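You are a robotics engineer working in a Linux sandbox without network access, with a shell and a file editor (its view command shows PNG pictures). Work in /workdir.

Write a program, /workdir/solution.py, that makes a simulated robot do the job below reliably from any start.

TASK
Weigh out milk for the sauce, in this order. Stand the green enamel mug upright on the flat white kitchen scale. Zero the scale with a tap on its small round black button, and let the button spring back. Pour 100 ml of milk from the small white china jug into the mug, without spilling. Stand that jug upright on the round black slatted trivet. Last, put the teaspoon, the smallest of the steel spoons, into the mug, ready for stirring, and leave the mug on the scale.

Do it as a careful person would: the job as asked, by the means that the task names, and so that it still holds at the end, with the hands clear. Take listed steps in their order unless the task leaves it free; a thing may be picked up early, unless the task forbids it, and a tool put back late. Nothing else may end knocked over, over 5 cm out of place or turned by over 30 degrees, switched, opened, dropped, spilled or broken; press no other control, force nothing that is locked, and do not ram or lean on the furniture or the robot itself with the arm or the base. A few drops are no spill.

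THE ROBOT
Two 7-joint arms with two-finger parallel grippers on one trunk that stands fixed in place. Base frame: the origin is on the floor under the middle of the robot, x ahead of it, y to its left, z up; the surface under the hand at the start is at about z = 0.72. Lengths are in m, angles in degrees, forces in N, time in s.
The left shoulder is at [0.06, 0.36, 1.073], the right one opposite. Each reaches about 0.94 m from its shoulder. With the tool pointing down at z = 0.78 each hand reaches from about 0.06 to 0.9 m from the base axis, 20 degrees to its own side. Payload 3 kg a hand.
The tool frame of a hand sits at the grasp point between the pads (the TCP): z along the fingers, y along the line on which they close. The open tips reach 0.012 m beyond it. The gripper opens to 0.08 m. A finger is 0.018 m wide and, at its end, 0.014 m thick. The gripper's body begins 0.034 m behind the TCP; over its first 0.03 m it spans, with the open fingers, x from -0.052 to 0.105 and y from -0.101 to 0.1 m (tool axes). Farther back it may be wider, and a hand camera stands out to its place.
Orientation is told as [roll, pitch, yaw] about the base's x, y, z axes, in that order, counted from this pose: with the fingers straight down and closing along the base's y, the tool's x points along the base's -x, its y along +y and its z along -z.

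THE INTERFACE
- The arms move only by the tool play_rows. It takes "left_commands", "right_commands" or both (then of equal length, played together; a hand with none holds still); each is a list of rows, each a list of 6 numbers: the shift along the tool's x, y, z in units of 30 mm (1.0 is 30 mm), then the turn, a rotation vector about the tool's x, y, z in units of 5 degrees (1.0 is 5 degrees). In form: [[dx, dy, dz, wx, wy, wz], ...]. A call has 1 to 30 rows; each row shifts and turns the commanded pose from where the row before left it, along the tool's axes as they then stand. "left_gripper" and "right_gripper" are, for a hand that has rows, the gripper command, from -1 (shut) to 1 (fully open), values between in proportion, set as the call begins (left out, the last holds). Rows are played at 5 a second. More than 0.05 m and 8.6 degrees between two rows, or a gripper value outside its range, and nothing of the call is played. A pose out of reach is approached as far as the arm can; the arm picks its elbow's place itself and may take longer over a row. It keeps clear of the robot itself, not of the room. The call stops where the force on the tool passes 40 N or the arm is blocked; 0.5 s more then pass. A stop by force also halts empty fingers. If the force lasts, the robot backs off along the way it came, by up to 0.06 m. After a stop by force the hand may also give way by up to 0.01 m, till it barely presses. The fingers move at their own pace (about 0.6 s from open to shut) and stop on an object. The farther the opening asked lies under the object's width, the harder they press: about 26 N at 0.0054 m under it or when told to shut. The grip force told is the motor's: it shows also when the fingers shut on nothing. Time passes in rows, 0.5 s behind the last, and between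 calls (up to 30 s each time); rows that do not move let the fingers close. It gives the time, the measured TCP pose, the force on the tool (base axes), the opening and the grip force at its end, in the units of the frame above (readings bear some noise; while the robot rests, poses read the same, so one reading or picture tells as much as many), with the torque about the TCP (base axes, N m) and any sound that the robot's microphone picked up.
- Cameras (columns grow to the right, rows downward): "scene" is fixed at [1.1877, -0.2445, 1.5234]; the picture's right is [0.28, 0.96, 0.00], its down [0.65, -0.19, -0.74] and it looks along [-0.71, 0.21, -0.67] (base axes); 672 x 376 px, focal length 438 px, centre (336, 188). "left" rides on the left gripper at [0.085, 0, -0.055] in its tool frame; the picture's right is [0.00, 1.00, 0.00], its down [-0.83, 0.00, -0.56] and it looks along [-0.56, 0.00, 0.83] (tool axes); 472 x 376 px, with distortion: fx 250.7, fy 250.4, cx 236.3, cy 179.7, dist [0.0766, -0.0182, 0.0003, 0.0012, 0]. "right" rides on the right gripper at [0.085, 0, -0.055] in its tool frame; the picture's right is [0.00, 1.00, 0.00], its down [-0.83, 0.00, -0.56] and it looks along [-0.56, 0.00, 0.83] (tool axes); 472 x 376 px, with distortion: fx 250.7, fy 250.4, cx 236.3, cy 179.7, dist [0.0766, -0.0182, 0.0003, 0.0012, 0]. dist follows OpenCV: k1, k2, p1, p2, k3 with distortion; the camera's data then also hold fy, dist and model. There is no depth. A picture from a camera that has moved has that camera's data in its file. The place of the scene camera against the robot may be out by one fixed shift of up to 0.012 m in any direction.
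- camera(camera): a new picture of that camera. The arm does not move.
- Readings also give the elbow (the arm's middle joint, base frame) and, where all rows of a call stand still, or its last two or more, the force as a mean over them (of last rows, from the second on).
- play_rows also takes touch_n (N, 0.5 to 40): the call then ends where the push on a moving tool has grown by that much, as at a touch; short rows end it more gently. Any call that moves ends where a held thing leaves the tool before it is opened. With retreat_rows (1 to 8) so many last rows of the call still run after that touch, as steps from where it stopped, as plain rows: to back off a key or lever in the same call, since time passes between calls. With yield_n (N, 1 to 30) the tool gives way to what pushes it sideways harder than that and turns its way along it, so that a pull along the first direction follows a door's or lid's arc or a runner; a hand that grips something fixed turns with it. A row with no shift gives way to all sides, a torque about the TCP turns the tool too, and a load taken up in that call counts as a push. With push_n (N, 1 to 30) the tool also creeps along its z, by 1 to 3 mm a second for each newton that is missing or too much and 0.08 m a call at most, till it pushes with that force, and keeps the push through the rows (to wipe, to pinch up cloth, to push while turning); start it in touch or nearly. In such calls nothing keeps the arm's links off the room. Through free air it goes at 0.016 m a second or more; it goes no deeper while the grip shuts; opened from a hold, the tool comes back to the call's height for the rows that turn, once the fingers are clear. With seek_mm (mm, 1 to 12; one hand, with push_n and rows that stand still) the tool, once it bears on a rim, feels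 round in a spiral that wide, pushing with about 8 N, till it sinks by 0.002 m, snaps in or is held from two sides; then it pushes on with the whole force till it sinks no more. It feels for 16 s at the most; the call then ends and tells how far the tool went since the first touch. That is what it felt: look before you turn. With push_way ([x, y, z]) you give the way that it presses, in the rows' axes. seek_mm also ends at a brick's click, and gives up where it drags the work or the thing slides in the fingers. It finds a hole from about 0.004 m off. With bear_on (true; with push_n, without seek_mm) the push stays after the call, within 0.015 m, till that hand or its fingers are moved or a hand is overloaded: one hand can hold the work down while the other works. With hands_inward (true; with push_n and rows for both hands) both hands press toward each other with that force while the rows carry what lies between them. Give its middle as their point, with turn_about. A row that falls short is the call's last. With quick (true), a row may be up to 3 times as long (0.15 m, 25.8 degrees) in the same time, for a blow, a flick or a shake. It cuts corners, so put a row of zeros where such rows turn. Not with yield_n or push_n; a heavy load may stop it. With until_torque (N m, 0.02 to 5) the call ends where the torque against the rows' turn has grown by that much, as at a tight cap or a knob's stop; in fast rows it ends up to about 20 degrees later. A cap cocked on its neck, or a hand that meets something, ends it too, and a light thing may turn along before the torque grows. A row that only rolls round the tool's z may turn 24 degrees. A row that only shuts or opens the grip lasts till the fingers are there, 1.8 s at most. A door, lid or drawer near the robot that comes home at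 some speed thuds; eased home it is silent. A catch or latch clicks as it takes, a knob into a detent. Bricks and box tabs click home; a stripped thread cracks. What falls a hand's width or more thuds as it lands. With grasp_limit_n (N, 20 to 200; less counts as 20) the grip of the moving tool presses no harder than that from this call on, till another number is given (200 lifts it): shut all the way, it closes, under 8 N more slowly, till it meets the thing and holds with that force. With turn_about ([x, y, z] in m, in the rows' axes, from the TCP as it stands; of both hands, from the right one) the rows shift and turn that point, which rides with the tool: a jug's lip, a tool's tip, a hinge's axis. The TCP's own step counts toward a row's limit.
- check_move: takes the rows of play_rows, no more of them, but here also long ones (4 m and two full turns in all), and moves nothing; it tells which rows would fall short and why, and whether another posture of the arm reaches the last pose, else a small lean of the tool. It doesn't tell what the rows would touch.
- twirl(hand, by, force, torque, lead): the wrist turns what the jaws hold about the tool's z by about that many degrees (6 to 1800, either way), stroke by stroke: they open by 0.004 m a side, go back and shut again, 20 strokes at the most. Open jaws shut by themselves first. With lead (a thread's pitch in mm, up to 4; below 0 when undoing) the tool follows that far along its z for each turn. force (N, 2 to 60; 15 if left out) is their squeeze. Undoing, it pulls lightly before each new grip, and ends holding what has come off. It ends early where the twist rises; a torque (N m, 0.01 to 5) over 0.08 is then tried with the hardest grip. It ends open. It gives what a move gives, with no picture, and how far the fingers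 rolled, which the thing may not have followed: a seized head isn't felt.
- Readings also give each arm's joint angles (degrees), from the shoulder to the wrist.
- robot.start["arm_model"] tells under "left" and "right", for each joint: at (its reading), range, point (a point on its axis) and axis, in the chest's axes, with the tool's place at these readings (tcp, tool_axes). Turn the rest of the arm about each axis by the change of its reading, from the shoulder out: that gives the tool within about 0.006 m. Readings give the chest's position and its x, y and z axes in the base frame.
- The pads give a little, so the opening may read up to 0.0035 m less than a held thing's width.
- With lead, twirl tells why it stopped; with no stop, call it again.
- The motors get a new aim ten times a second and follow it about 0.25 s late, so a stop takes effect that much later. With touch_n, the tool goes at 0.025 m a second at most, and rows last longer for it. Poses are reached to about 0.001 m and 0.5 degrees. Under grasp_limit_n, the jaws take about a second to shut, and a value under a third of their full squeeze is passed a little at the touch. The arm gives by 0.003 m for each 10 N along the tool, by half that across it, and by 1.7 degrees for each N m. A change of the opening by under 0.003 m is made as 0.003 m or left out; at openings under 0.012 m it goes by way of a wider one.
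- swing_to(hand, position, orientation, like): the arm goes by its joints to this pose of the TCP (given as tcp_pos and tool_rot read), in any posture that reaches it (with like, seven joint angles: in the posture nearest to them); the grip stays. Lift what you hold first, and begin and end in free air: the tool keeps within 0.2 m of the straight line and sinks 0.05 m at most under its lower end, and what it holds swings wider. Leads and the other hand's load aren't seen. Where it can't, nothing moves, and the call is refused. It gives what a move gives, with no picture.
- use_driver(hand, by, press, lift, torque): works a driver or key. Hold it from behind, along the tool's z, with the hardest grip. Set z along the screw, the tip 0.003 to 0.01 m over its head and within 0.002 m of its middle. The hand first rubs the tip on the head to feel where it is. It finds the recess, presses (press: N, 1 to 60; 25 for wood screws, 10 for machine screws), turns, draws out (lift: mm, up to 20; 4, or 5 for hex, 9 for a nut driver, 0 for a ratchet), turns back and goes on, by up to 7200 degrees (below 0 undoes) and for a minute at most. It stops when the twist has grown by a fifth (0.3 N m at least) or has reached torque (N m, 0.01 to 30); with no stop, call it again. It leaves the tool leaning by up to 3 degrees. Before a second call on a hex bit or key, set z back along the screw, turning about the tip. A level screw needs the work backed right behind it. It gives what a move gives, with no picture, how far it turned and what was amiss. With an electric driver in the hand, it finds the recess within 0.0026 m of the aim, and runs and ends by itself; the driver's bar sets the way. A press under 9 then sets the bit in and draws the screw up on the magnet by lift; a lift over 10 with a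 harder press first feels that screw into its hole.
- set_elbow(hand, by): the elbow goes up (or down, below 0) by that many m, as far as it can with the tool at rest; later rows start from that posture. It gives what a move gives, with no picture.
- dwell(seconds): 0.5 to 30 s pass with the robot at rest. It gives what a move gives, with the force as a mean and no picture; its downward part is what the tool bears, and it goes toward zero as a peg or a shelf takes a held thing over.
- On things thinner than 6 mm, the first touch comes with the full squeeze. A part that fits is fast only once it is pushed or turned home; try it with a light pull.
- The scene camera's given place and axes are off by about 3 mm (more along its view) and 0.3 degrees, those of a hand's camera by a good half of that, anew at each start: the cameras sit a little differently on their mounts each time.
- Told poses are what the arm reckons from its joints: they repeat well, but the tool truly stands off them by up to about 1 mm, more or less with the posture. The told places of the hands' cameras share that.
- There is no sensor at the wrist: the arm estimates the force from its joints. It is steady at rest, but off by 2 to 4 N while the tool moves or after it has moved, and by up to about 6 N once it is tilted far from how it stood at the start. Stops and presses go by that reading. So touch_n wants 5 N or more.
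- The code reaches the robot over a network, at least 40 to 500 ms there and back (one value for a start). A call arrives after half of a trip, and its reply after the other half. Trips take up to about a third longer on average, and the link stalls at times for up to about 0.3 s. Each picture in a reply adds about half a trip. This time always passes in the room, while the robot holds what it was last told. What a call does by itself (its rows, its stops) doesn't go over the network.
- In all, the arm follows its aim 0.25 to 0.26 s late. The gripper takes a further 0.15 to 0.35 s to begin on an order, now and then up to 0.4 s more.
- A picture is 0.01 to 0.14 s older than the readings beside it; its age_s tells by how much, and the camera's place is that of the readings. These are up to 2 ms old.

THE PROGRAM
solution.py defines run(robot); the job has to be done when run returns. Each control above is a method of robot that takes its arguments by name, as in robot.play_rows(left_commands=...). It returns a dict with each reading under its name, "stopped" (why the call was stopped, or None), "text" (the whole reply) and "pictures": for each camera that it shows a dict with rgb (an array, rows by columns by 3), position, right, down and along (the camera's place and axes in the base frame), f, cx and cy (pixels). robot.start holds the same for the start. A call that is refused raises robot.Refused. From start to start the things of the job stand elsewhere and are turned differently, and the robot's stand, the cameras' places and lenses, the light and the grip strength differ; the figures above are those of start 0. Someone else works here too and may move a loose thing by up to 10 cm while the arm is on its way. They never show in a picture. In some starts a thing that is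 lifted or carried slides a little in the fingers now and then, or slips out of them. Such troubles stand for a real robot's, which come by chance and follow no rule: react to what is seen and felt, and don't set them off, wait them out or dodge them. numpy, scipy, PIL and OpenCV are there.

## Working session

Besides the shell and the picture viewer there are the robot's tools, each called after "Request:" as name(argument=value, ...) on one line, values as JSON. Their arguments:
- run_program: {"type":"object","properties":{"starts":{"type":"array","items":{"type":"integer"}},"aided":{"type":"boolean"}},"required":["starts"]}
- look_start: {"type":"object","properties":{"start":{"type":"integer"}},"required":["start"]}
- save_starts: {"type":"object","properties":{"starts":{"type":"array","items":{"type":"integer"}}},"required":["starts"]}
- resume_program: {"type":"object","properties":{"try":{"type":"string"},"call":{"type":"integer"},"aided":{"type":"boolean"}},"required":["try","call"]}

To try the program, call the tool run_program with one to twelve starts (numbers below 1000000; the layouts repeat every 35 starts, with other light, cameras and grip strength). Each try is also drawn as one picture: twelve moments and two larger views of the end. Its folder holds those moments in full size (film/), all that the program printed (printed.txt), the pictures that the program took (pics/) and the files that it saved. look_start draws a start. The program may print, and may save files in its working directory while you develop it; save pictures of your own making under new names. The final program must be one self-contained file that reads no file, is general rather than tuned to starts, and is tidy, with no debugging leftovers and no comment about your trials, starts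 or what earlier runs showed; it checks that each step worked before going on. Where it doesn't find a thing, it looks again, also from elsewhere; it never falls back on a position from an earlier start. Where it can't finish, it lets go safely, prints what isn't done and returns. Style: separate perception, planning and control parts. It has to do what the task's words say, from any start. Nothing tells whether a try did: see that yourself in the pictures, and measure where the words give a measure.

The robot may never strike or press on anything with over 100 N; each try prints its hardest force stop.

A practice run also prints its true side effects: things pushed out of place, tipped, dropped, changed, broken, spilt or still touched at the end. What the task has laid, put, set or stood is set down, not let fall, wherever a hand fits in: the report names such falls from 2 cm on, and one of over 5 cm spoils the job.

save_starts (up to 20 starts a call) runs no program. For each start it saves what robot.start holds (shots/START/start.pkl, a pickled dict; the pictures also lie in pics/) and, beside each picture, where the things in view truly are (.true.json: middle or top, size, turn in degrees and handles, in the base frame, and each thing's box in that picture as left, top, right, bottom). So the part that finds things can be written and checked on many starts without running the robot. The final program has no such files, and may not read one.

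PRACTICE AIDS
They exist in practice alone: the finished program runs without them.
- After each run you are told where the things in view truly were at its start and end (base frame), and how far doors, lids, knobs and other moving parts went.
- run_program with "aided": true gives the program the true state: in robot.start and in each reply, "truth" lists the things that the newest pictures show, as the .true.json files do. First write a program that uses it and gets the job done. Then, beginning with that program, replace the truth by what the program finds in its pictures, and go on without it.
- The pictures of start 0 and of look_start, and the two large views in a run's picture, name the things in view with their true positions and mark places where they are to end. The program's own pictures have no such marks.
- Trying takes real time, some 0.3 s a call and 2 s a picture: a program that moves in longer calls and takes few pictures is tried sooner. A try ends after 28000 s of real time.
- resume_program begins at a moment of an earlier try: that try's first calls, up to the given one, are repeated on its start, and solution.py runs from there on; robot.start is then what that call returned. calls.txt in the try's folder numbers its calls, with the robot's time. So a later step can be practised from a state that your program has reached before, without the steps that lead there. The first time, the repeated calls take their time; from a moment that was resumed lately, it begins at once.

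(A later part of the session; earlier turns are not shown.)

```bash
cd /workdir; ls; wc -l src/*; cat build.sh; cat src/a_head.py
```

```text
build.sh
dev
pics
runs
shots
solution.py
src
start0
view
  199 src/a_head.py
  344 src/b1_see.py
   94 src/b2_relief.py
   61 src/b3_display.py
   66 src/b4_scene.py
  476 src/c_plan.py
   98 src/d1_rig.py
  277 src/d2_work.py
  211 src/d3_job.py
 1826 total
#!/bin/bash
# build.sh dev | final
cd /workdir
if [ "$1" = dev ]; then cat src/*.py dev/truthlib.py dev/wrap.py > solution.py; else cat src/*.py > solution.py; fi
python -c "import ast;ast.parse(open('solution.py').read())" && wc -l solution.py
"""Weigh out milk: mug onto the scale, tare, pour 100 ml, jug onto the trivet, teaspoon into the mug.

A pose is [x, y, z, roll, pitch, yaw] in the base frame, in metres and degrees. A thing's frame
sits in the middle of its foot with z up; x points to the mug's handle, the jug's spout, the
spoon's bowl and away from the scale's display. The hand's frame sits at the TCP with z toward
the wrist and the camera on its -x side.
"""
from collections import namedtuple
from contextlib import suppress
from functools import cache
from itertools import product

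import cv2
import numpy as np
from scipy import ndimage
from scipy.interpolate import CubicSpline, interp1d
from scipy.spatial import cKDTree
from scipy.spatial.transform import Rotation

# ======================================================================================
# Dimensions and geometry
# ======================================================================================

SIDES = ("left", "right")
TABLE = 0.72
MILK_GRAMS = 103  # 100 ml at 1.03 g/ml

MUG_WALL, MUG_RIM, MUG_HEIGHT, MUG_FLOOR = 0.040, 0.043, 0.080, 0.003
MUG_HANDLE = [(0.040, 0.066), (0.052, 0.070), (0.064, 0.067), (0.072, 0.057), (0.073, 0.047),
              (0.067, 0.035), (0.054, 0.026), (0.040, 0.023)]
JUG_PROFILE = [(0.028, 0.0), (0.0335, 0.016), (0.0375, 0.035), (0.0355, 0.052), (0.031, 0.070),
               (0.0295, 0.080), (0.030, 0.090), (0.031, 0.100)]
JUG_HANDLE = [(-0.030, 0.083), (-0.044, 0.087), (-0.058, 0.083), (-0.068, 0.074), (-0.071, 0.063),
              (-0.066, 0.048), (-0.053, 0.034), (-0.037, 0.029)]
JUG_LIP = np.array([0.040, 0.0, 0.100])
# Along the spoon: x, half width, height.
SPOON_PROFILE = np.array([
    (-0.070, 0.0030, 0.001), (-0.066, 0.0045, 0.001), (-0.045, 0.0040, 0.003), (-0.010, 0.0028, 0.009),
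    (0.015, 0.0022, 0.013), (0.023, 0.0030, 0.012), (0.028, 0.0085, 0.012), (0.036, 0.0128, 0.012),
    (0.046, 0.0143, 0.012), (0.056, 0.0128, 0.012), (0.064, 0.0090, 0.012), (0.070, 0.0020, 0.012)])
SCALE_HALF, SCALE_CORNER, SCALE_HEIGHT = (0.110, 0.085), 0.018, 0.018
SCALE_PAN = np.array([0.018, 0.0, SCALE_HEIGHT])
SCALE_BUTTON = np.array([-0.086, -0.055, SCALE_HEIGHT + 0.003])
SCALE_DISPLAY = np.array([-0.086, 0.0, SCALE_HEIGHT])
DISPLAY_HALF = (0.012, 0.030)
TRIVET_RADIUS, TRIVET_HEIGHT = 0.090, 0.018

TOOL_AXES = np.diag([-1.0, 1.0, -1.0])  # the robot's tool axes in the hand's frame
CAMERA_PLACE = np.array([-0.085, 0.0, 0.055])
CAMERA_SLANT = 34.2
FINGER_REACH = 0.012
FULL_OPENING = 0.08
UP = np.array([0.0, 0.0, 1.0])


class Setback(Exception):
    """Something is not as expected; the step is to be taken up again."""


class Unfinished(Exception):
    """A step cannot be completed."""


def make_pose(position, roll=0.0, pitch=0.0, yaw=0.0):
    return np.array([*position, roll, pitch, yaw], float)


def axes(pose):
    """Rotation matrices of one pose or of an array of poses."""
    angles = np.radians(np.asarray(pose)[..., 3:])
    (cr, cp, cy), (sr, sp, sy) = np.moveaxis(np.cos(angles), -1, 0), np.moveaxis(np.sin(angles), -1, 0)
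    cells = [cy * cp, cy * sp * sr - sy * cr, cy * sp * cr + sy * sr,
             sy * cp, sy * sp * sr + cy * cr, sy * sp * cr - cy * sr,
             -sp, cp * sr, cp * cr]
    return np.stack(cells, -1).reshape(angles.shape[:-1] + (3, 3))


def pose_from(position, matrix):
    angles = [np.arctan2(matrix[..., 2, 1], matrix[..., 2, 2]), -np.arcsin(np.clip(matrix[..., 2, 0], -1, 1)),
              np.arctan2(matrix[..., 1, 0], matrix[..., 0, 0])]
    return np.concatenate([position, np.degrees(np.stack(angles, -1))], -1)


def to_world(pose, points):
    return np.asarray(points) @ axes(pose).T + pose[:3]


def compose(outer, inner):
    """A pose given in the frame of another, or of each of an array of others, in the base frame."""
    turn = axes(outer)
    return pose_from(outer[..., :3] + turn @ inner[:3], turn @ axes(inner))


def invert(pose):
    back = axes(pose).T
    return pose_from(-back @ pose[:3], back)


def raised(pose, by):
    return pose + [0, 0, by, 0, 0, 0]


def at_height(pose, z):
    return raised(pose, z - pose[2])


def wrap(angle):
    return (angle + 180.0) % 360.0 - 180.0


def heading(angle):
    angle = np.radians(angle)
    return np.stack([np.cos(angle), np.sin(angle), np.zeros_like(angle)], -1)


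def bearing(vector):
    return np.degrees(np.arctan2(vector[1], vector[0]))


def flat_distance(a, b):
    return np.hypot(a[0] - b[0], a[1] - b[1])


def angle_between(a, b):
    """Angle between the orientations of two poses, or of one and each of an array."""
    return np.degrees(np.arccos(np.clip(((axes(a) * axes(b)).sum((-2, -1)) - 1) / 2, -1, 1)))


def near(a, b, distance, angle):
    return np.linalg.norm(a[:3] - b[:3]) <= distance and angle_between(a, b) <= angle


def tilt_of(pose):
    return np.degrees(np.arccos(np.clip(axes(pose)[2, 2], -1, 1)))


def unwrapped(poses):
    """The poses as an array in which each angle follows the one before it the short way."""
    path = np.array(poses, float)
    path[1:, 3:] = path[0, 3:] + np.cumsum(wrap(np.diff(path[:, 3:], axis=0)), axis=0)
    return path


def ring(radius, z, count=36):
    return radius * heading(np.arange(count) * 360.0 / count) + z * UP


def box_points(xs, ys, zs, spacing=0.008):
    """Points that cover the sides and the underside of a box."""
    ticks = [np.linspace(a, b, int(np.ceil(abs(b - a) / spacing)) + 1) for a, b in (xs, ys, zs)]
    points = np.array(list(product(*ticks)))
    return points[np.isin(points[:, 0], xs) | np.isin(points[:, 1], ys) | (points[:, 2] == zs[0])]


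def finger_points(opening):
    inner = opening / 2
    one = np.vstack([box_points((-0.009, 0.009), (inner, inner + 0.014), (-FINGER_REACH, 0.012)),
                     box_points((-0.011, 0.011), (inner + 0.002, inner + 0.026), (0.016, 0.035))])
    return np.vstack([one, one * [1, -1, 1]])


def jug_ring(radius, z, count=36):
    """A level section of the jug's outside, drawn out to the spout near the top."""
    angles = wrap(np.arange(count) * 360.0 / count)
    spout = (JUG_LIP[0] - JUG_PROFILE[-1][0]) * np.clip((z - 0.078) / 0.022, 0, 1)
    return (radius + spout * np.exp(-(np.abs(angles) / 24.0) ** 1.6))[:, None] * heading(angles) + z * UP


def handle_points(curve, half_width):
    return np.array([(x, y, z) for x, z in curve for y in (-half_width, half_width)])


HAND_BODY = np.vstack([box_points((-0.031, 0.031), (-0.103, 0.103), (0.035, 0.105), 0.012),
                       box_points((0.031, 0.052), (-0.021, 0.021), (0.043, 0.081)),
                       box_points((-0.106, -0.068), (-0.016, 0.016), (0.036, 0.082), 0.012),
                       box_points((-0.068, -0.031), (-0.006, 0.006), (0.062, 0.095), 0.012),
                       ring(0.05, 0.14, 12), ring(0.055, 0.2, 12)])
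# The solid parts of each thing that is carried, as points in its own frame.
SOLIDS = {
    "mug": np.vstack([ring(MUG_WALL, 0), ring(MUG_RIM, MUG_HEIGHT), handle_points(MUG_HANDLE, 0.008)]),
    "jug": np.vstack([jug_ring(np.interp(z, *np.array(JUG_PROFILE).T[::-1]), z, 24)
                      for z in np.linspace(0, 0.1, 15)] + [handle_points(JUG_HANDLE, 0.008)]),
    "spoon": np.vstack([SPOON_PROFILE * [1, side, 1] for side in (-1, 1)] + [[0.046, 0, 0]]),
}

# Discs (x, radius, height) that cover each thing, seen from above.
FOOTPRINTS = {
    "mug": [(0, MUG_RIM, MUG_HEIGHT), (0.050, 0.012, 0.074), (0.066, 0.012, 0.07)],
    "jug": [(0, 0.039, 0.1), (-0.046, 0.012, 0.092), (-0.064, 0.012, 0.087)],
    "spoon": [(x, 0.008, 0.012) for x in np.arange(-0.065, 0.03, 0.01)] + [(0.048, 0.02, 0.014)],
    "scale": [(x, SCALE_HALF[1] + 0.005, SCALE_HEIGHT) for x in (-0.035, 0, 0.035)],
    "trivet": [(0, TRIVET_RADIUS, TRIVET_HEIGHT)],
}
# Discs (radius, height over the thing's foot) that cover a carried thing and the hand, seen from below.
UNDERSIDES = {
    "mug": [(0.045, 0), (0.08, 0.02), (0.12, 0.045), (0.15, 0.085)],
    "jug": [(0.042, 0), (0.078, 0.024), (0.115, 0.115)],
    "spoon": [(0.08, 0), (0.155, 0.025)],
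}
```

```bash
cd /workdir; cat src/c_plan.py
```

```text
# ======================================================================================
# Planning
# ======================================================================================

TRAVEL_HEIGHT = 1.0  # free moves of an empty hand begin and end this high
HOVER = 0.10  # the height over its aim from which a hand takes a close look
CLUTTER_TOP = TABLE + 0.105  # the arm's links stay above this
# Spheres (x, y, z, radius) that enclose a hand and its wrist.
HAND_SPHERES = np.array(
    [(0, y, z, 0.036) for y in (-0.085, -0.043, 0, 0.043, 0.085) for z in (0.055, 0.092)]
    + [(0.035, 0, 0.062, 0.032), (-0.087, 0, 0.06, 0.028), (-0.05, 0, 0.08, 0.016),
       (0, 0.048, 0.008, 0.024), (0, -0.048, 0.008, 0.024), (0, 0, 0.14, 0.06), (0, 0, 0.215, 0.056)])
LINK_RADII = np.array([0.06, 0.055, 0.055, 0.08, 0.065, 0.065, 0.08, 0.07])
ARM_RADII = np.r_[HAND_SPHERES[:, 3], LINK_RADII]
WRIST = len(HAND_SPHERES) - 2  # the first of the spheres behind the gripper

Option = namedtuple("Option", "cost path choice")  # a path of hand poses and what it stands for
Plan = namedtuple("Plan", "cost side path joints choice")
Grip = namedtuple("Grip", "cost hand opening widths")  # hand pose in the thing's frame; widths that mean a hold
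Goal = namedtuple("Goal", "cost poses lets_go", defaults=[True])  # the thing's poses from its arrival on


class Arm:
    """Kinematics of one arm, for many postures (rows of joint angles in radians) at once."""

    def __init__(self, model, chest, chest_axes):
        self.rest = np.radians(model["at"])
        self.low, self.high = np.radians(model["range"]).T
        self.points = np.array(model["point"]) @ chest_axes + chest
        self.spins = np.array(model["axis"]) @ chest_axes
        self.spins /= np.linalg.norm(self.spins, axis=1, keepdims=True)
        self.tcp = np.array(model["tcp"]) @ chest_axes + chest
        self.hand_axes = (np.array(model["tool_axes"]) @ chest_axes).T @ TOOL_AXES
        self.cross = np.array([np.cross(np.eye(3), spin) for spin in self.spins])
        self.shoulder = self.points[1]
        self.outward = np.sign(self.shoulder[1])

    def frames(self, joints):
        """TCP, hand axes, and each joint's point and axis."""
        turn, shift = np.tile(np.eye(3), (len(joints), 1, 1)), np.zeros((len(joints), 3))
        points, spins = np.empty((2, len(joints), 7, 3))
        for i, cross in enumerate(self.cross):
            points[:, i], spins[:, i] = turn @ self.points[i] + shift, turn @ self.spins[i]
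            angle = (joints[:, i] - self.rest[i])[:, None, None]
            turn = turn @ (np.eye(3) + np.sin(angle) * cross + (1 - np.cos(angle)) * (cross @ cross))
            shift = points[:, i] - turn @ self.points[i]
        return turn @ self.tcp + shift, turn @ self.hand_axes, points, spins

    def pose(self, posture):
        tcp, hand, *_ = self.frames(posture[None])
        return pose_from(tcp[0], hand[0])

    def solve(self, joints, poses, rounds, damping):
        """Move each posture toward its pose by the least joint motion; also give the error left."""
        target = axes(poses)
        for _ in range(rounds):
            tcp, hand, points, spins = self.frames(joints)
            twist = Rotation.from_matrix(target @ hand.transpose(0, 2, 1)).as_rotvec()
            error = np.hstack([poses[:, :3] - tcp, 0.3 * twist])
            jacobian = np.concatenate([np.cross(spins, tcp[:, None] - points), 0.3 * spins], 2)
            gram = jacobian.transpose(0, 2, 1) @ jacobian + damping ** 2 * np.eye(6)
            step = (jacobian @ np.linalg.solve(gram, error[..., None]))[..., 0]
            step *= 0.4 / np.maximum(np.abs(step).max(1, keepdims=True), 0.4)
            joints = np.clip(joints + step, self.low, self.high)
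        return joints, np.abs(error).max(1)

    def postures(self, poses):
        """Distinct postures that reach the poses, and the index of the pose that each reaches."""
        seeds = np.radians([(-swivel * 0.8, 20, swivel, 110, forearm, 40, wrist) for swivel, forearm, wrist
                            in product((0, -35, 35, -75, 75), (0, -110, 110), (-140, -45, 50))])
        owner = np.repeat(np.arange(len(poses)), len(seeds))
        joints = np.tile(seeds, (len(poses), 1))
        joints[:, 0] += self.spins[0, 2] * np.radians(bearing((poses[owner, :3] - self.shoulder).T))
        joints, error = self.solve(joints, poses[owner], 20, 0.02)
        joints, owner = joints[error < 1e-3], owner[error < 1e-3]
        keep = np.unique(np.c_[owner, np.round(joints[:, ::2] / 0.5)], axis=0, return_index=True)[1]
        return joints[keep], owner[keep]

    def spheres(self, joints):
        """Centres of the spheres that enclose hand and arm, in the order of ARM_RADII."""
        tcp, hand, points, spins = self.frames(joints)
        elbow, wrist, across = points[:, 3], points[:, 4], 0.07 * spins[:, 5]
        links = [wrist, wrist + across, wrist - across]
        links += [wrist + share * (elbow - wrist) for share in (0.25, 0.5, 0.75, 1)]
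        links.append((elbow + self.shoulder) / 2)
        return np.hstack([tcp[:, None] + HAND_SPHERES[:, :3] @ hand.transpose(0, 2, 1), np.stack(links, 1)])

    def entry(self, pose):
        """Where a path to the pose begins: high above it, at an easy distance from the shoulder."""
        distance = flat_distance(pose, self.shoulder)
        outward = (np.clip(distance, 0.38, 0.74) - distance) * heading(bearing(pose[:3] - self.shoulder))
        return at_height(pose, max(pose[2], TRAVEL_HEIGHT)) + np.r_[outward, 0, 0, 0]

    def stretch(self, poses):
        """Least distance from the shoulder to the wrist with the hand at these poses."""
        up = axes(poses)[..., 2]
        gap = self.shoulder - poses[..., :3] - 0.207 * up
        along = (gap * up).sum(-1)
        return np.hypot(along, np.linalg.norm(gap - along[..., None] * up, axis=-1) - 0.088)

    def strain(self, joints, others):
        """Cost of postures: joint limits, a straight elbow, and nearness to room and other arm."""
        def excess(value, free, span):
            return np.maximum(0, (value - free) / span) ** 2

        centres = self.spheres(joints)
        links, elbow = centres[:, -len(LINK_RADII):], centres[:, -2]
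        slack = np.degrees(np.minimum(joints - self.low, self.high - joints).min(1))
        gap = (np.linalg.norm(centres[:, 4::2, None] - others, axis=3)
               - ARM_RADII[4::2, None] - ARM_RADII).min((1, 2))
        beside = centres[:, WRIST:] - self.shoulder * [1, -1, 1]
        beside[..., 2] = np.maximum(beside[..., 2], 0)
        pillar_gap = (np.linalg.norm(beside, axis=2) - ARM_RADII[WRIST:]).min(1)  # to the other arm's base axis
        side = elbow[:, 1] * self.outward
        return (excess(-slack, -18, 5) + excess(-np.degrees(joints[:, 3]), -55, 8)
                + excess(-(links[..., 2] - LINK_RADII).min(1), -CLUTTER_TOP - 0.02, 0.007)
                + excess(-gap, -0.04, 0.012) + excess(-pillar_gap, -0.18, 0.013) + excess(side, 0.52, 0.035)
                + excess(-side - np.maximum(elbow[:, 0], 0), -0.26, 0.03)
                + 0.3 * excess(np.abs(side - abs(self.shoulder[1])), 0, 0.2)
                + excess(-elbow[:, 2], -self.shoulder[2] - 0.06, 0.04))


def leg_steps(paths, step=0.05, turn=12.0):
    change = np.abs(np.diff(paths, axis=-2))
    steps = np.maximum(np.linalg.norm(change[..., :3], axis=-1) / step, change[..., 3:].max(-1) / turn)
    return np.maximum(1, np.ceil(steps.reshape(-1, steps.shape[-1]).max(0))).astype(int)


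class Planner:
    """Chooses grips, paths and postures for the two arms."""

    MAX_STRETCH = 0.7155
    MAX_STRAIN = 9.0

    def __init__(self, start):
        chest, chest_axes = np.array(start["chest position"]), np.array(start["chest axes"])
        self.arms = {side: Arm(start["arm_model"][side], chest, chest_axes) for side in SIDES}
        self.shoulders = [arm.shoulder for arm in self.arms.values()]
        self.failures = []  # plans that came to nothing; others like them cost more
        self.parks = {side: self.rank(side, [Option(0, np.array([self.park_pose(side)] * 2), None)],
                                      np.full((len(ARM_RADII), 3), 9.0))[0] for side in SIDES}

    def park_pose(self, side):
        outward = self.arms[side].outward
        return make_pose((0.36, 0.45 * outward, 1.13), roll=-20 * outward, pitch=14)

    def parked_other(self, side):
        other = other_side(side)
        return self.arms[other].spheres(self.parks[other].joints[:1])[0]

    def rank(self, side, options, others=None, joints=None, limit=40):
        """The options that the arm can follow, best first, each with its postures on the way.

        With joints the paths go on from that posture; otherwise the first posture is chosen too.
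        """
        arm = self.arms[side]
        others = self.parked_other(side) if others is None else others
        if not options:
            return []
        paths = np.array([option.path for option in options])
        stretch = arm.stretch(paths[:, 1:]).max(1)
        costs = np.array([option.cost for option in options], float)
        for aim in (failure.path[1] for failure in self.failures if failure.side == side):
            apart = np.linalg.norm(paths[:, 1, :3] - aim[:3], axis=1) / 0.03
            costs += 4 * np.exp(-apart ** 2 - (angle_between(aim, paths[:, 1]) / 30) ** 2)
        order = np.argsort(costs + 150 * np.maximum(0, stretch - 0.70))
        order = order[stretch[order] < self.MAX_STRETCH]
        for first in range(0, min(len(order), 8 * limit), limit):
            batch = order[first:first + limit]
            if joints is None:
                start, owner = arm.postures(paths[batch, 0])
            else:
                start, owner = np.tile(joints, (len(batch), 1)), np.arange(len(batch))
            owner, strain, tracks = self._follow(arm, start, batch[owner], paths, others, joints is None)
            plans = {}
            for i in np.argsort(costs[owner] + strain):
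                option = options[owner[i]]
                plans.setdefault(owner[i], Plan(costs[owner[i]] + strain[i], side, option.path, tracks[i], option.choice))
            if plans:
                return list(plans.values())
        return []

    def _follow(self, arm, joints, owner, paths, others, free_start):
        """Track the paths as the robot does and keep the postures that get through."""
        if not len(owner):
            return owner, np.zeros(0), None
        worst = arm.strain(joints, others)
        allowed = np.full(len(owner), self.MAX_STRAIN) if free_start else np.maximum(self.MAX_STRAIN, worst + 2)
        tracks = joints[:, None]
        for leg, steps in enumerate(leg_steps(paths[np.unique(owner)])):
            for share in np.arange(1, steps + 1) / steps:
                poses = paths[owner, leg] * (1 - share) + paths[owner, leg + 1] * share
                joints, error = arm.solve(joints, poses, 3, 0.005)
                worst = np.maximum(worst, arm.strain(joints, others))
                keep = (error < 0.002) & (worst < allowed)
                joints, owner, worst, allowed, tracks = (a[keep] for a in (joints, owner, worst, allowed, tracks))
                if not len(owner):
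                    return owner, worst, None
            tracks = np.hstack([tracks, joints[:, None]])
        return owner, worst, tracks

    def swings(self, side, start, end, others):
        """The postures through which an arm gets to the end, directly or by a detour; none if it cannot."""
        arm = self.arms[side]
        if self._can_swing(arm, [start, end], others):
            return [end]
        shifts = [(0, 0, 0.12), (0.1, 0, 0.2), (0, 0.2 * arm.outward, 0)]
        for share, shift in product((0.5, 0.7, 0.3), shifts):
            between = start + share * (end - start)
            between = arm.solve(between[None], arm.pose(between)[None] + np.r_[shift, 0, 0, 0], 8, 0.02)[0][0]
            if self._can_swing(arm, [start, between, end], others):
                return [between, end]
        return []

    @staticmethod
    def _can_swing(arm, postures, others):
        """Whether the straight ways between the postures stay high and clear of the other arm."""
        centres = arm.spheres(np.vstack([np.linspace(a, b, 15) for a, b in zip(postures, postures[1:])]))
        gaps = np.linalg.norm(centres[:, :, None] - others, axis=3) - ARM_RADII[:, None] - ARM_RADII
        lowest = (centres[..., 2] - ARM_RADII).min(1)
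        return (gaps.min() > 0.01 and lowest.min() > min(CLUTTER_TOP + 0.08, lowest[[0, -1]].min() - 0.01)
                and (np.abs(centres[..., 1]) + ARM_RADII).max() < 0.76)

    def _carries(self, side, kind, thing, hold, goals, relief):
        """Options for carrying a thing to a goal, and for rising from there if it is let go."""
        for goal in goals:
            ending = list(compose(np.array(goal.poses), hold))
            ending += [self.arms[side].entry(ending[-1])] * goal.lets_go
            for cost, way in carrying_ways(kind, thing, goal.poses[0], relief):
                yield Option(goal.cost + cost, [*compose(way, hold), *ending], goal)

    def hauls(self, kind, thing, grips, goals, relief):
        """Plans, for either arm, for taking a thing from where it lies to one of the goals."""
        plans, grasps = [], [compose(thing, grip.hand) for grip in grips]
        for side, arm in self.arms.items():
            approaches = [Option(grip.cost, np.array([arm.entry(grasp), raised(grasp, HOVER), grasp]), grip)
                          for grip, grasp in zip(grips, grasps)]
            options = []
            for approach in self.rank(side, approaches, limit=80)[:12 if kind == "mug" else 5]:
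                grip = approach.choice
                options += [Option(grip.cost + cost, unwrapped([*approach.path, *path]), grip)
                            for cost, path, _ in self._carries(side, kind, thing, grip.hand, goals(side, grip.hand), relief)]
            plans += self.rank(side, options)
        return sorted(plans, key=lambda plan: plan.cost)

    def stopovers(self, onward, thing, relief):
        """Goals on the bare table from which the onward plans exist, each at the cost of those."""
        def remoteness(spot):
            return flat_distance(spot, thing) + 3 * max(flat_distance(spot, arm.shoulder) for arm in self.arms.values())

        spots, goals = [], []
        for spot in sorted(relief.free_spots(0.085), key=remoteness):
            if len(spots) < 4 and len(goals) < 8 and all(flat_distance(spot, other) > 0.1 for other in spots):
                spots.append(spot)
                for yaw in range(0, 360, 60):
                    goals += [standing_goal(spot, yaw, plan.cost) for plan in onward(make_pose(spot, yaw=yaw))[:1]]
        return goals

    def deliver(self, side, kind, hand, hold, joints, goals, relief):
        """Plans for taking a thing that is in the hand to one of the goals."""
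        options = [option._replace(path=unwrapped([hand, *option.path]))
                   for option in self._carries(side, kind, compose(hand, invert(hold)), hold, goals, relief)]
        return self.rank(side, options, joints=joints)

    def look(self, side, target, turns, distance, best_slant):
        """Plans for a view of the target from above."""
        toward = bearing(target - self.arms[side].shoulder)
        options = []
        for turn, slant in product(turns, (10, 25, 40, 52)):
            pose = view_pose(target, toward + turn, slant, distance)
            pose = at_height(pose, max(pose[2], CLUTTER_TOP + 0.075))
            cost = abs(turn) / 80 + abs(slant - best_slant) / 30
            options.append(Option(cost, np.array([self.arms[side].entry(pose), pose]), None))
        return self.rank(side, options)

    def watch(self, pour, scale, mug):
        """Plans for the other hand to see the display, unhidden, and the mug all through a pour."""
        side, pourer = other_side(pour.side), self.arms[pour.side]
        tracks = pourer.spheres(pour.joints[-len(POUR_TILTS) - 1:])
        blockers = np.vstack([tracks.reshape(-1, 3), to_world(mug, [(0, 0, 0.02), (0, 0, 0.06), (0.055, 0, 0.045)])])
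        radii = np.r_[np.tile(ARM_RADII, len(tracks)), 0.047, 0.049, 0.027]
        display = to_world(scale, SCALE_DISPLAY)
        corners = to_world(scale, SCALE_DISPLAY + np.array(list(product((-1, 1), (-1, 1), (0,)))) * [*DISPLAY_HALF, 0])
        options = []
        for around, slant, distance in product(range(0, 360, 15), (20, 30, 40, 50, 58), (0.17, 0.21, 0.25, 0.30)):
            back = heading(around) * np.sin(np.radians(slant)) + UP * np.cos(np.radians(slant))
            rays = (display + distance * back - corners)[:, None]
            offsets = blockers - corners[:, None]
            nearest = np.clip((offsets * rays).sum(2) / (rays ** 2).sum(2), 0, 1)[..., None] * rays
            view_gap = (np.linalg.norm(offsets - nearest, axis=2) - radii).min()
            if view_gap < 0.004:
                continue
            for spin, aside in product(range(0, 360, 45), (0, 20)):
                pose = view_pose(display, around + 180, slant, distance, spin, aside)
                mug_cut = out_of_picture(pose, mug[:3] + 0.02 * UP)
                centres = to_world(pose, HAND_SPHERES[:, :3])
                gap = (np.linalg.norm(centres[:, None] - blockers, axis=2) - radii - HAND_SPHERES[:, 3:]).min()
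                lowest = (centres[:, 2] - HAND_SPHERES[:, 3]).min()
                if gap > 0.03 and lowest > CLUTTER_TOP and tilt_of(pose) < 72 and mug_cut < 0.25:
                    away = pose + np.r_[0.07 * heading(bearing(pose[:3] - mug[:3])) + 0.07 * UP, 0, 0, 0]
                    cost = (12 * distance / np.cos(np.radians(slant)) + 40 * max(0, 0.06 - gap)
                            + 60 * max(0, 0.015 - view_gap) + tilt_of(pose) / 60 + 4 * mug_cut)
                    options.append(Option(cost, np.array([self.arms[side].entry(away), away, pose]), None))
        arm = self.arms[side]
        return [plan for plan in self.rank(side, options, tracks[0])
                if (np.linalg.norm(arm.spheres(plan.joints[-1:])[0][:, None] - blockers, axis=2)
                    - radii - ARM_RADII[:, None]).min() > 0.02]

    def tap(self, side, scale, relief):
        """Plans for pressing the scale's button with the shut fingertips."""
        button = to_world(scale, SCALE_BUTTON)
        toward = bearing(button - self.arms[side].shoulder)
        options = []
        for yaw, pitch, roll in product(range(-180, 180, 10), (-14, 0, 14, 28), (-18, -11, 0, 11, 18)):
            pose = make_pose((0, 0, 0), roll, pitch, yaw)
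            tip = np.array([0.006 * np.sign(pitch), -0.008 * np.sign(roll), -FINGER_REACH])
            pose[:3] = button - axes(pose) @ tip
            gap = relief.gap(to_world(raised(pose, -0.003), HAND_BODY))
            cost = (abs(wrap(yaw - toward)) / 120 + abs(pitch) / 20 + abs(roll) / 20
                    + 150 * max(0, 0.012 - gap) + 400 * max(0, -gap))
            options.append(Option(cost, np.array([self.arms[side].entry(pose), pose]), None))
        return self.rank(side, options)


def other_side(side):
    return SIDES[1 - SIDES.index(side)]


def view_pose(target, yaw, slant, distance, spin=0, aside=0):
    """Hand pose whose camera sees the target along a line slanted from the vertical toward yaw.

    The camera is spun about that line, and tipped so that the target shows aside of the fingers.
    """
    line = axes(make_pose((0, 0, 0), pitch=-slant, yaw=yaw))
    hand = line @ axes(make_pose((0, 0, 0), pitch=CAMERA_SLANT - aside, yaw=spin))
    return pose_from(target + distance * line[:, 2] - hand @ CAMERA_PLACE, hand)


def out_of_picture(pose, point):
    """How far, in focal lengths, a point lies outside the middle of the picture that a hand takes."""
    down, right, back = to_world(invert(compose(pose, make_pose(CAMERA_PLACE, pitch=-CAMERA_SLANT))), point)
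    return max(0, down / back - 0.5, -down / back - 0.35, abs(right / back) - 0.65)


def carrying_ways(kind, thing, arrival, relief):
    """Costs and poses of the ways that keep a thing just clear of what it passes, turning it either way round."""
    shortest = wrap(arrival[5] - thing[5])
    for turn in (shortest, shortest - 360 * np.sign(shortest)):
        if abs(turn) < 335:
            turning = np.linspace(thing, np.r_[arrival[:5], thing[5] + turn], Relief.ROUTE_LEGS + 1)
            lowest = (axes(turning)[:, 2] @ SOLIDS[kind].T).min(1, keepdims=True)
            for cost, points in relief.routes(kind, tuple(thing[:3]), tuple(arrival[:3])):
                yield cost + abs(turn) / 150, np.c_[points - lowest * UP, turning[:, 3:]]


def crowding(relief, hand, opening, fingers=True):
    """Cost of a hand pose for coming near the things around it."""
    points = np.vstack([HAND_BODY, finger_points(opening)]) if fingers else HAND_BODY
    gap = relief.gap(to_world(hand, points))
    return 100 * max(0, 0.008 - gap) + 400 * max(0, -gap)


def mug_grips(mug, relief):
    """Pinches of the mug's wall from above, away from the handle."""
    grips = []
    for around, quarter, pitch in product(range(60, 301, 30), (-90, 90), (0, -20, 20, -33, 33, -42, 42)):
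        depth = np.interp(abs(pitch), (20, 42), (0.016, 0.006))
        hand = make_pose((MUG_WALL - 0.001) * heading(around) + (MUG_HEIGHT - depth) * UP, 0, pitch, around + quarter)
        cost = (pitch / 17) ** 2 + crowding(relief, compose(mug, hand), 0.04)
        grips.append(Grip(cost, hand, 0.04, (0.0015, 0.009)))
    return grips


def jug_grips(jug, relief):
    """The neck from above, with the camera over the handle; the jug hangs under this grip."""
    return [Grip(0, make_pose((0, 0, 0.0865)), FULL_OPENING, (0.057, 0.0625))]


def any_jug_grips(jug, relief):
    neck = jug_grips(jug, relief)[0]
    hands = [make_pose(neck.hand[:3], 0, pitch, facing) for pitch, facing in product((0, -18, 18), (0, 180))]
    return [neck._replace(hand=hand, cost=abs(hand[4]) / 12 + hand[5] / 180) for hand in hands]


def spoon_grips(spoon, relief, places=(-0.022, -0.032), leans=(10, 20, 30, 40)):
    """Pinches across the spoon's handle where it arches, with both fingertips reaching below it.

    The hand leans toward the handle's end, and never so that its camera looks along the table.
    """
    grips, opening = [], 0.028
    for x, lean, facing, roll in product(places, leans, (0, 180), (0, -8, 8, -15, 15)):
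        pitch = lean if facing else -lean
        hand = make_pose((x - FINGER_REACH * np.sin(np.radians(lean)), 0, 0), roll, pitch, facing)
        hand[2] = 0.001 - to_world(hand, finger_points(opening))[:, 2].min()
        if pitch >= -10 and np.interp(x, *SPOON_PROFILE.T[::2]) > 0.0025 + 0.03 * abs(np.sin(np.radians(roll))):
            cost = (abs(pitch - 25) / 30 + abs(roll) / 6 + 40 * abs(x - places[0])
                    + crowding(relief, compose(spoon, hand), opening, False))
            grips.append(Grip(cost, hand, opening, (0.0005, 0.012)))
    return grips


def any_spoon_grips(spoon, relief):
    return spoon_grips(spoon, relief, (-0.01, -0.032, 0.012), (-30, -20, -10, 0, 10, 20, 30))


# The grips that serve the job, and those that will do for shifting a thing on the table.
GRIPS = {"mug": (mug_grips, mug_grips), "jug": (jug_grips, any_jug_grips), "spoon": (spoon_grips, any_spoon_grips)}


def standing_goal(position, yaw, cost=0.0):
    return Goal(cost, [make_pose(position + 0.025 * UP, yaw=yaw), make_pose(position, yaw=yaw)])


def mug_goals(scale, shoulders):
    """On the pan within reach of a pour, with the handle away from the button and from the jug's side."""
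    place = to_world(scale, SCALE_PAN - [0.008, 0, 0])
    shoulder = min(shoulders, key=lambda point: flat_distance(point, place))
    place += np.clip(flat_distance(shoulder, place) - 0.79, 0, 0.022) * heading(bearing(shoulder - place))
    return [standing_goal(place, scale[5] + turn, abs(turn - 120) / 60) for turn in (105, 120, 135)]


def trivet_goals(trivet):
    return [standing_goal(trivet[:3] + TRIVET_HEIGHT * UP, yaw) for yaw in range(0, 360, 20)]


POUR_TILTS = (22, 30, 38, 46, 56, 66, 76)
MAX_TILT = 82


def pour_pose(mug, yaw, tilt, hold):
    """The jug's pose with its lip over the mug, as low as jug and hand can go without touching."""
    pose = make_pose((0, 0, 0), pitch=tilt, yaw=yaw)
    lip = mug[:3] - np.interp(tilt, (22, 40), (0.002, 0.017)) * heading(yaw)
    pose[:3] = lip - axes(pose) @ JUG_LIP
    points = to_world(pose, np.vstack([SOLIDS["jug"], to_world(hold, np.vstack([HAND_BODY, finger_points(0.06)]))]))
    outside = np.maximum(0, flat_distance(points.T, mug) - MUG_RIM - 0.005)
    return raised(pose, (mug[2] + MUG_HEIGHT + 0.011 - 2 * outside - points[:, 2]).max())


def pour_goals(mug, hold, shoulder):
    """Pours in the direction of the shoulder, which keeps the wrist within reach."""
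    home = bearing(shoulder - mug[:3])
    goals = []
    for aside in range(-60, 61, 12):
        yaw = home + aside
        if abs(wrap(yaw + 180 - mug[5])) > 45:
            inward = np.clip(flat_distance(mug, shoulder) - 0.77, 0, 0.1) * heading(home)
            ready = make_pose(mug[:3] + inward + (MUG_HEIGHT + 0.022) * UP, yaw=yaw)
            goals.append(Goal((aside / 40) ** 2, [ready] + [pour_pose(mug, yaw, t, hold) for t in POUR_TILTS], False))
    return goals


SPOON_RELEASE = 0.018  # the opening that lets the spoon go in the mug's mouth


def spoon_goals(mug, hold):
    """Bowl down at the mug's bottom, handle slanting up over the opposite side of the rim."""
    goals = []
    hand = to_world(hold, np.vstack([HAND_BODY, finger_points(SPOON_RELEASE)]))
    for slope in (56, 62, 68, 74):
        pose = make_pose((0, 0, 0), pitch=slope)
        points = to_world(pose, SOLIDS["spoon"])
        sunk = points[points[:, 2] < points[:, 2].min() + MUG_HEIGHT]
        room = np.sqrt((MUG_WALL - 0.007) ** 2 - sunk[:, 1] ** 2)
        pose[:3] = (room - sunk[:, 0]).min(), 0, MUG_FLOOR + 0.002 - points[:, 2].min()
        around = to_world(pose, hand)
        gap = np.hypot(np.hypot(around[:, 0], around[:, 1]) - MUG_WALL, np.maximum(0, around[:, 2] - MUG_HEIGHT)).min()
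        if gap > 0.0105:
            inside = (slope - 56) / 20 + 200 * max(0, 0.016 - gap)
            for yaw in range(0, 360, 20):
                rest = compose(make_pose(mug[:3], yaw=yaw), pose)
                above = rest + np.r_[-0.022 * heading(yaw) + (MUG_HEIGHT + 0.012) * UP, 0, 0, 0]
                goals.append(Goal(inside, [above, rest]))
    return sorted(goals, key=lambda goal: goal.cost)[:36]
```

```bash
cd /workdir; cat src/d2_work.py
```

```text
# A thing in a hand. Hold is the hand's pose in the thing's frame, and looks is that pose as the
# camera has it; origin is where the thing was taken from.
Load = namedtuple("Load", "side kind grip hold looks origin")
GENTLE = 0.04  # m/s at which things are lifted and lowered


class Worker:
    """Looks for things, takes them, carries them and sets them down, checking each move."""

    # Poses of the left hand, mirrored for the right one, from which the table is searched.
    STATIONS = [(0.45, 0.14, 1.06, 6, 22, 0), (0.56, 0.28, 1.02, 0, 30, 0), (0.42, 0.46, 1.02, 0, 38, 0),
                (0.38, 0.16, 1.02, 0, 40, -30)]
    EASY = 6.5  # a haul that costs more is weighed against one with a stopover

    def __init__(self, robot):
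        self.rig, self.planner, self.scene = Rig(robot), Planner(robot.start), Scene()
        self.things = self.scene.things
        self.load = None
        self.camera_offsets, self.first_views = {}, []

    # Looking

    def calibrate(self):
        """Find where the hands' cameras truly sit; the pictures of the start then serve as first views."""
        for side in SIDES:
            picture, hand = self.rig.robot.start["pictures"][side], self.rig.pose(side)
            self.park(side)
            self.camera_offsets[side] = camera_offset(picture, hand, self.rig.picture(side))
            self.first_views.append(View(picture, hand, FULL_OPENING, self.camera_offsets[side]))

    def _view_of(self, side, picture):
        return View(picture, self.rig.pose(side), self.rig.width(side), self.camera_offsets[side])

    def view(self, side):
        """A new view from a hand, less what the load and the other arm hide."""
        view = self._view_of(side, self.rig.picture(side))
        view.hide({self.load.kind: self._carried()} if self.load else {}, zip(self._spheres(other_side(side)), ARM_RADII))
        return view

    def views_of(self, target, distance=0.24, slant=10):
        """Go to one view of the target after another, for as long as more are asked for."""
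        self.free_hands()
        side = min(SIDES, key=lambda side: flat_distance(target, self.planner.arms[side].shoulder))
        for turns in ((0, -25, 25), (45, 70), (-45, -70)):
            plans = self.planner.look(side, target, turns, distance, slant)
            if plans:
                plan = plans[0]
                if not near(self.rig.aims[side], plan.path[-1], 0.015, 5):
                    plan = self.enter(plans)
                    self.rig.move(side, plan.path[-1], opening=FULL_OPENING)
                yield self.view(side)
                self.planner.failures.append(plan)

    def find_missing(self):
        """Look for what is missing: around its last place, then over the whole table from more and more sides."""
        for kind in [kind for kind in self.things if kind in self.scene.missing]:
            any(self.scene.track(kind, view) for view in self.views_of(self.things[kind][:3], 0.3))
        if not self.scene.missing:
            return
        views, self.first_views = self.first_views, []
        for side in SIDES:
            self.park(side)
        views += [self.view(side) for side in SIDES]
        for station in self.STATIONS:
            for side, arm in self.planner.arms.items():
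                self.rig.move(side, np.multiply(station, [1, arm.outward, 1, arm.outward, 1, arm.outward]))
                views.append(self.view(side))
                self.rig.move(side, self.planner.park_pose(side))
            self.scene.find_missing(views, Scene.LIKELY if station is self.STATIONS[-1] else Scene.CLEAR)
            if not self.scene.missing:
                return
        raise Unfinished("cannot find the " + " or the ".join(self.scene.missing))

    def confirm(self, kind, *views, expected=None, turn=14):
        """Make sure that a thing is where it was thought to be, and refine its pose."""
        expected = self.things[kind] if expected is None else expected
        if not any(self.scene.track(kind, view) for view in views):
            raise Setback(f"the {kind} is not in view")
        if not near(self.things[kind], expected, 0.014, turn):
            raise Setback(f"the {kind} is not where it was")

    def recheck(self, kind, views):
        """Make sure that a thing has not been moved, as far as the views show it."""
        doubts = []
        for view in views:
            in_place = self.scene.in_place(kind, view)
            if in_place:
                return
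            if in_place is not None:
                doubts.append(view)
        if doubts:
            self.confirm(kind, *doubts)

    def both_views(self, side):
        """A view from this hand and, if it is asked for, one from the other."""
        return map(self.view, (side, other_side(side)))

    # Moving an empty hand

    def _spheres(self, side):
        return self.planner.arms[side].spheres(self.rig.joints(side)[None])[0]

    def _rise(self, side):
        pose = self.rig.aims[side]
        if pose[2] < TRAVEL_HEIGHT - 0.01:
            self.rig.move(side, at_height(pose, min(pose[2] + HOVER, TRAVEL_HEIGHT)), self.planner.arms[side].entry(pose))

    def _swing(self, plan):
        """Swing to the start of a plan; tell whether the arm got there."""
        side = plan.side
        postures = self.planner.swings(side, self.rig.joints(side), plan.joints[0], self._spheres(other_side(side)))
        poses = [self.planner.arms[side].pose(posture) for posture in postures[:-1]] + [plan.path[0]]
        return bool(postures) and all(self.rig.swing(side, *stop) for stop in zip(poses, postures))

    def park(self, side):
        park = self.planner.parks[side]
        if np.abs(self.rig.joints(side) - park.joints[0]).max() > 0.15:
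            self._rise(side)
            if not self._swing(park):
                hand = self.rig.aims[side]
                self.rig.move(side, np.r_[park.path[0][:2], hand[2:]])
                if not self.rig.swing(side, park.path[0], park.joints[0]):
                    self.rig.move(side, park.path[0])

    def enter(self, plans):
        """Swing to the start of the first plan that can be reached, and give that plan."""
        for plan in plans[:24]:
            if not self.load:
                self.park(other_side(plan.side))
            self._rise(plan.side)
            if self._swing(plan):
                return plan
            self.park(plan.side)
            if self._swing(plan):
                return plan
            self.planner.failures.append(plan)
        raise Setback("the arms find no way there")

    # Handling things

    def bring(self, kind, goals, suits=lambda plan: True):
        """Bring a thing to the start of one of its goals, by way of a stopover if need be; give the plan."""
        relief = self.scene.relief(without=kind)
        proper_grips, any_grips = GRIPS[kind]

        def onward(thing):
            return self.planner.hauls(kind, thing, proper_grips(thing, relief), goals, relief)

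        if self.load:
            plan = self._carry(goals, suits)
            if plan:
                return plan
            self.set_aside(self.planner.stopovers(onward, self._carried(), relief))
        thing = self.things[kind]
        plans = onward(thing)
        if not plans or plans[0].cost > self.EASY:
            stops = self.planner.stopovers(onward, thing, relief)
            detours = self.planner.hauls(kind, thing, any_grips(thing, relief), lambda *_: stops, relief)
            if detours and (not plans or detours[0].cost + 2 < plans[0].cost):
                self._pick(kind, detours)
                self.set_aside(stops)
                plans = onward(self.things[kind])
        self._pick(kind, plans)
        plan = self._carry(goals, suits)
        if not plan:
            raise Setback(f"the {kind} has to be taken anew")
        return plan

    def _pick(self, kind, plans):
        plan = self.enter(plans)
        side, grip, planned = plan.side, plan.choice, self.things[kind]
        self.planner.failures.append(plan)  # till the fingers hold the thing
        for height, speed in ((HOVER, 0.2), (0.035, 0.1)):
            above = raised(compose(self.things[kind], grip.hand), height)
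            arrived = self.rig.move(side, above, speed=speed, opening=grip.opening)
            self.confirm(kind, self.view(side), expected=planned, turn=30)
            if not arrived:
                raise Setback(f"the hand did not get to the {kind}")
        grasp = compose(self.things[kind], grip.hand)
        self.rig.move(side, grasp, speed=0.025, touch_n=8)
        if not (near(self.rig.pose(side), grasp, 0.004, 3)
                and grip.widths[0] <= self.rig.set_opening(side, 0) <= grip.widths[1]):
            self._let_go(side, grip.opening)
            raise Setback(f"the fingers missed the {kind}")
        self.planner.failures.pop()
        looks = fit_hold(kind, self.view(side), self.rig.pose(side), grip.hand, 0.02)
        self.load = Load(side, kind, grip, grip.hand, looks.pose if looks.score > Scene.HELD[kind] else grip.hand,
                         self.things[kind])
        self.move_load(raised(grasp, Relief.CLEARANCE))

    def _carried(self):
        return compose(self.rig.pose(self.load.side), invert(self.load.hold))

    def move_load(self, *poses, speed=GENTLE, spin=35):
        """Move the hand with its load, make sure that the load came along, and see how it sits now."""
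        side, kind, grip, hold, looks, _ = self.load
        arrived = self.rig.move(side, *poses, speed=speed, spin=spin, flowing=True)
        if not arrived:
            self.rig.wait(1.0)
        view = self._view_of(side, self.rig.picture(side))
        self.things[kind] = self._carried()
        if self.rig.width(side) < 0.6 * grip.widths[0]:
            self.release(at_height(make_pose(self.things[kind][:3], yaw=self.things[kind][5]), TABLE), grip.opening)
            self.scene.missing.append(kind)
            raise Setback(f"the {kind} slipped out")
        seen = fit_hold(kind, view, self.rig.pose(side), looks, 0.15)
        if seen.score > Scene.HELD[kind]:
            self.load = self.load._replace(hold=compose(compose(hold, invert(looks)), seen.pose), looks=seen.pose)
        if not arrived:
            raise Setback(f"the {kind} did not get through")

    def holds_well(self):
        return near(self.load.hold, self.load.grip.hand, 0.009, 7)

    def _carry(self, goals, suits=lambda plan: True):
        """Carry the load to the start of a goal, planning anew whenever it slides; give the plan, if any."""
        for _ in range(6):
            side, kind, _, hold, *_ = self.load
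            plans = self.planner.deliver(side, kind, self.rig.aims[side], hold, self.rig.joints(side),
                                         goals(side, hold), self.scene.relief(without=kind))
            plan = next(filter(suits, plans), None)
            if not plan:
                break
            lift, *route, arrival = plan.path[1:Relief.ROUTE_LEGS + 3]
            for poses, speed in (([lift], GENTLE), (route, 2 * GENTLE), ([arrival], GENTLE)):
                if not near(poses[-1], self.rig.aims[side], 0.003, 1):
                    self.move_load(*poses, speed=speed)
                if not near(self.load.hold, hold, 0.002, 2):
                    break
            else:
                return plan
        return None

    def free_hands(self):
        if self.load:
            self.set_aside()

    def set_aside(self, stops=()):
        """Stand the load on the bare table: at one of the stops, or else near where it came from."""
        side, kind, *_, origin = self.load
        spots = sorted(self.scene.relief(without=kind).free_spots(0.07), key=lambda spot: flat_distance(spot, origin))
        anywhere = [standing_goal(spot, origin[5] + turn, 10 * flat_distance(spot, origin))
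                    for spot, turn in product(spots[:36:3], range(0, 360, 45))]
        plan = self._carry(lambda *_: stops) or self._carry(lambda *_: anywhere)
        if not plan:
            self.move_load(self.planner.arms[side].entry(self.rig.aims[side]))
            plan = self._carry(lambda *_: anywhere)
        if not plan:
            raise Unfinished(f"there is no place for the {kind}")
        self.set_down(plan.choice.poses[-1])

    def stand_on(self, base, kind, goals):
        """Stand a thing on the scale or the trivet, after a last look that it is still there."""
        plan = self.bring(kind, lambda *_: goals)
        self.recheck(base, self.both_views(plan.side))
        self.set_down(plan.choice.poses[-1])

    def set_down(self, rest):
        """Lower the load till it stands, let go, and see that it stands there."""
        side, kind, grip, hold, *_ = self.load
        self.rig.move(side, compose(raised(rest, 0.012), hold), speed=0.025, touch_n=8)
        self.rig.move(side, compose(raised(rest, 0 if kind == "spoon" else -0.009), hold), speed=0.008, touch_n=6)
        self.release(rest, grip.opening)
        view = self.view(side)
        self.confirm(kind, view)
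        self.scene.carver.add(view, self.things)

    def release(self, rest, opening):
        side, self.things[self.load.kind] = self.load.side, rest
        self.load = None
        self._let_go(side, opening)

    def _let_go(self, side, opening):
        self.rig.set_opening(side, opening)
        clear = compose(self.rig.aims[side], make_pose(0.035 * UP))
        self.rig.move(side, clear, raised(clear, HOVER - 0.035), speed=0.08)
```

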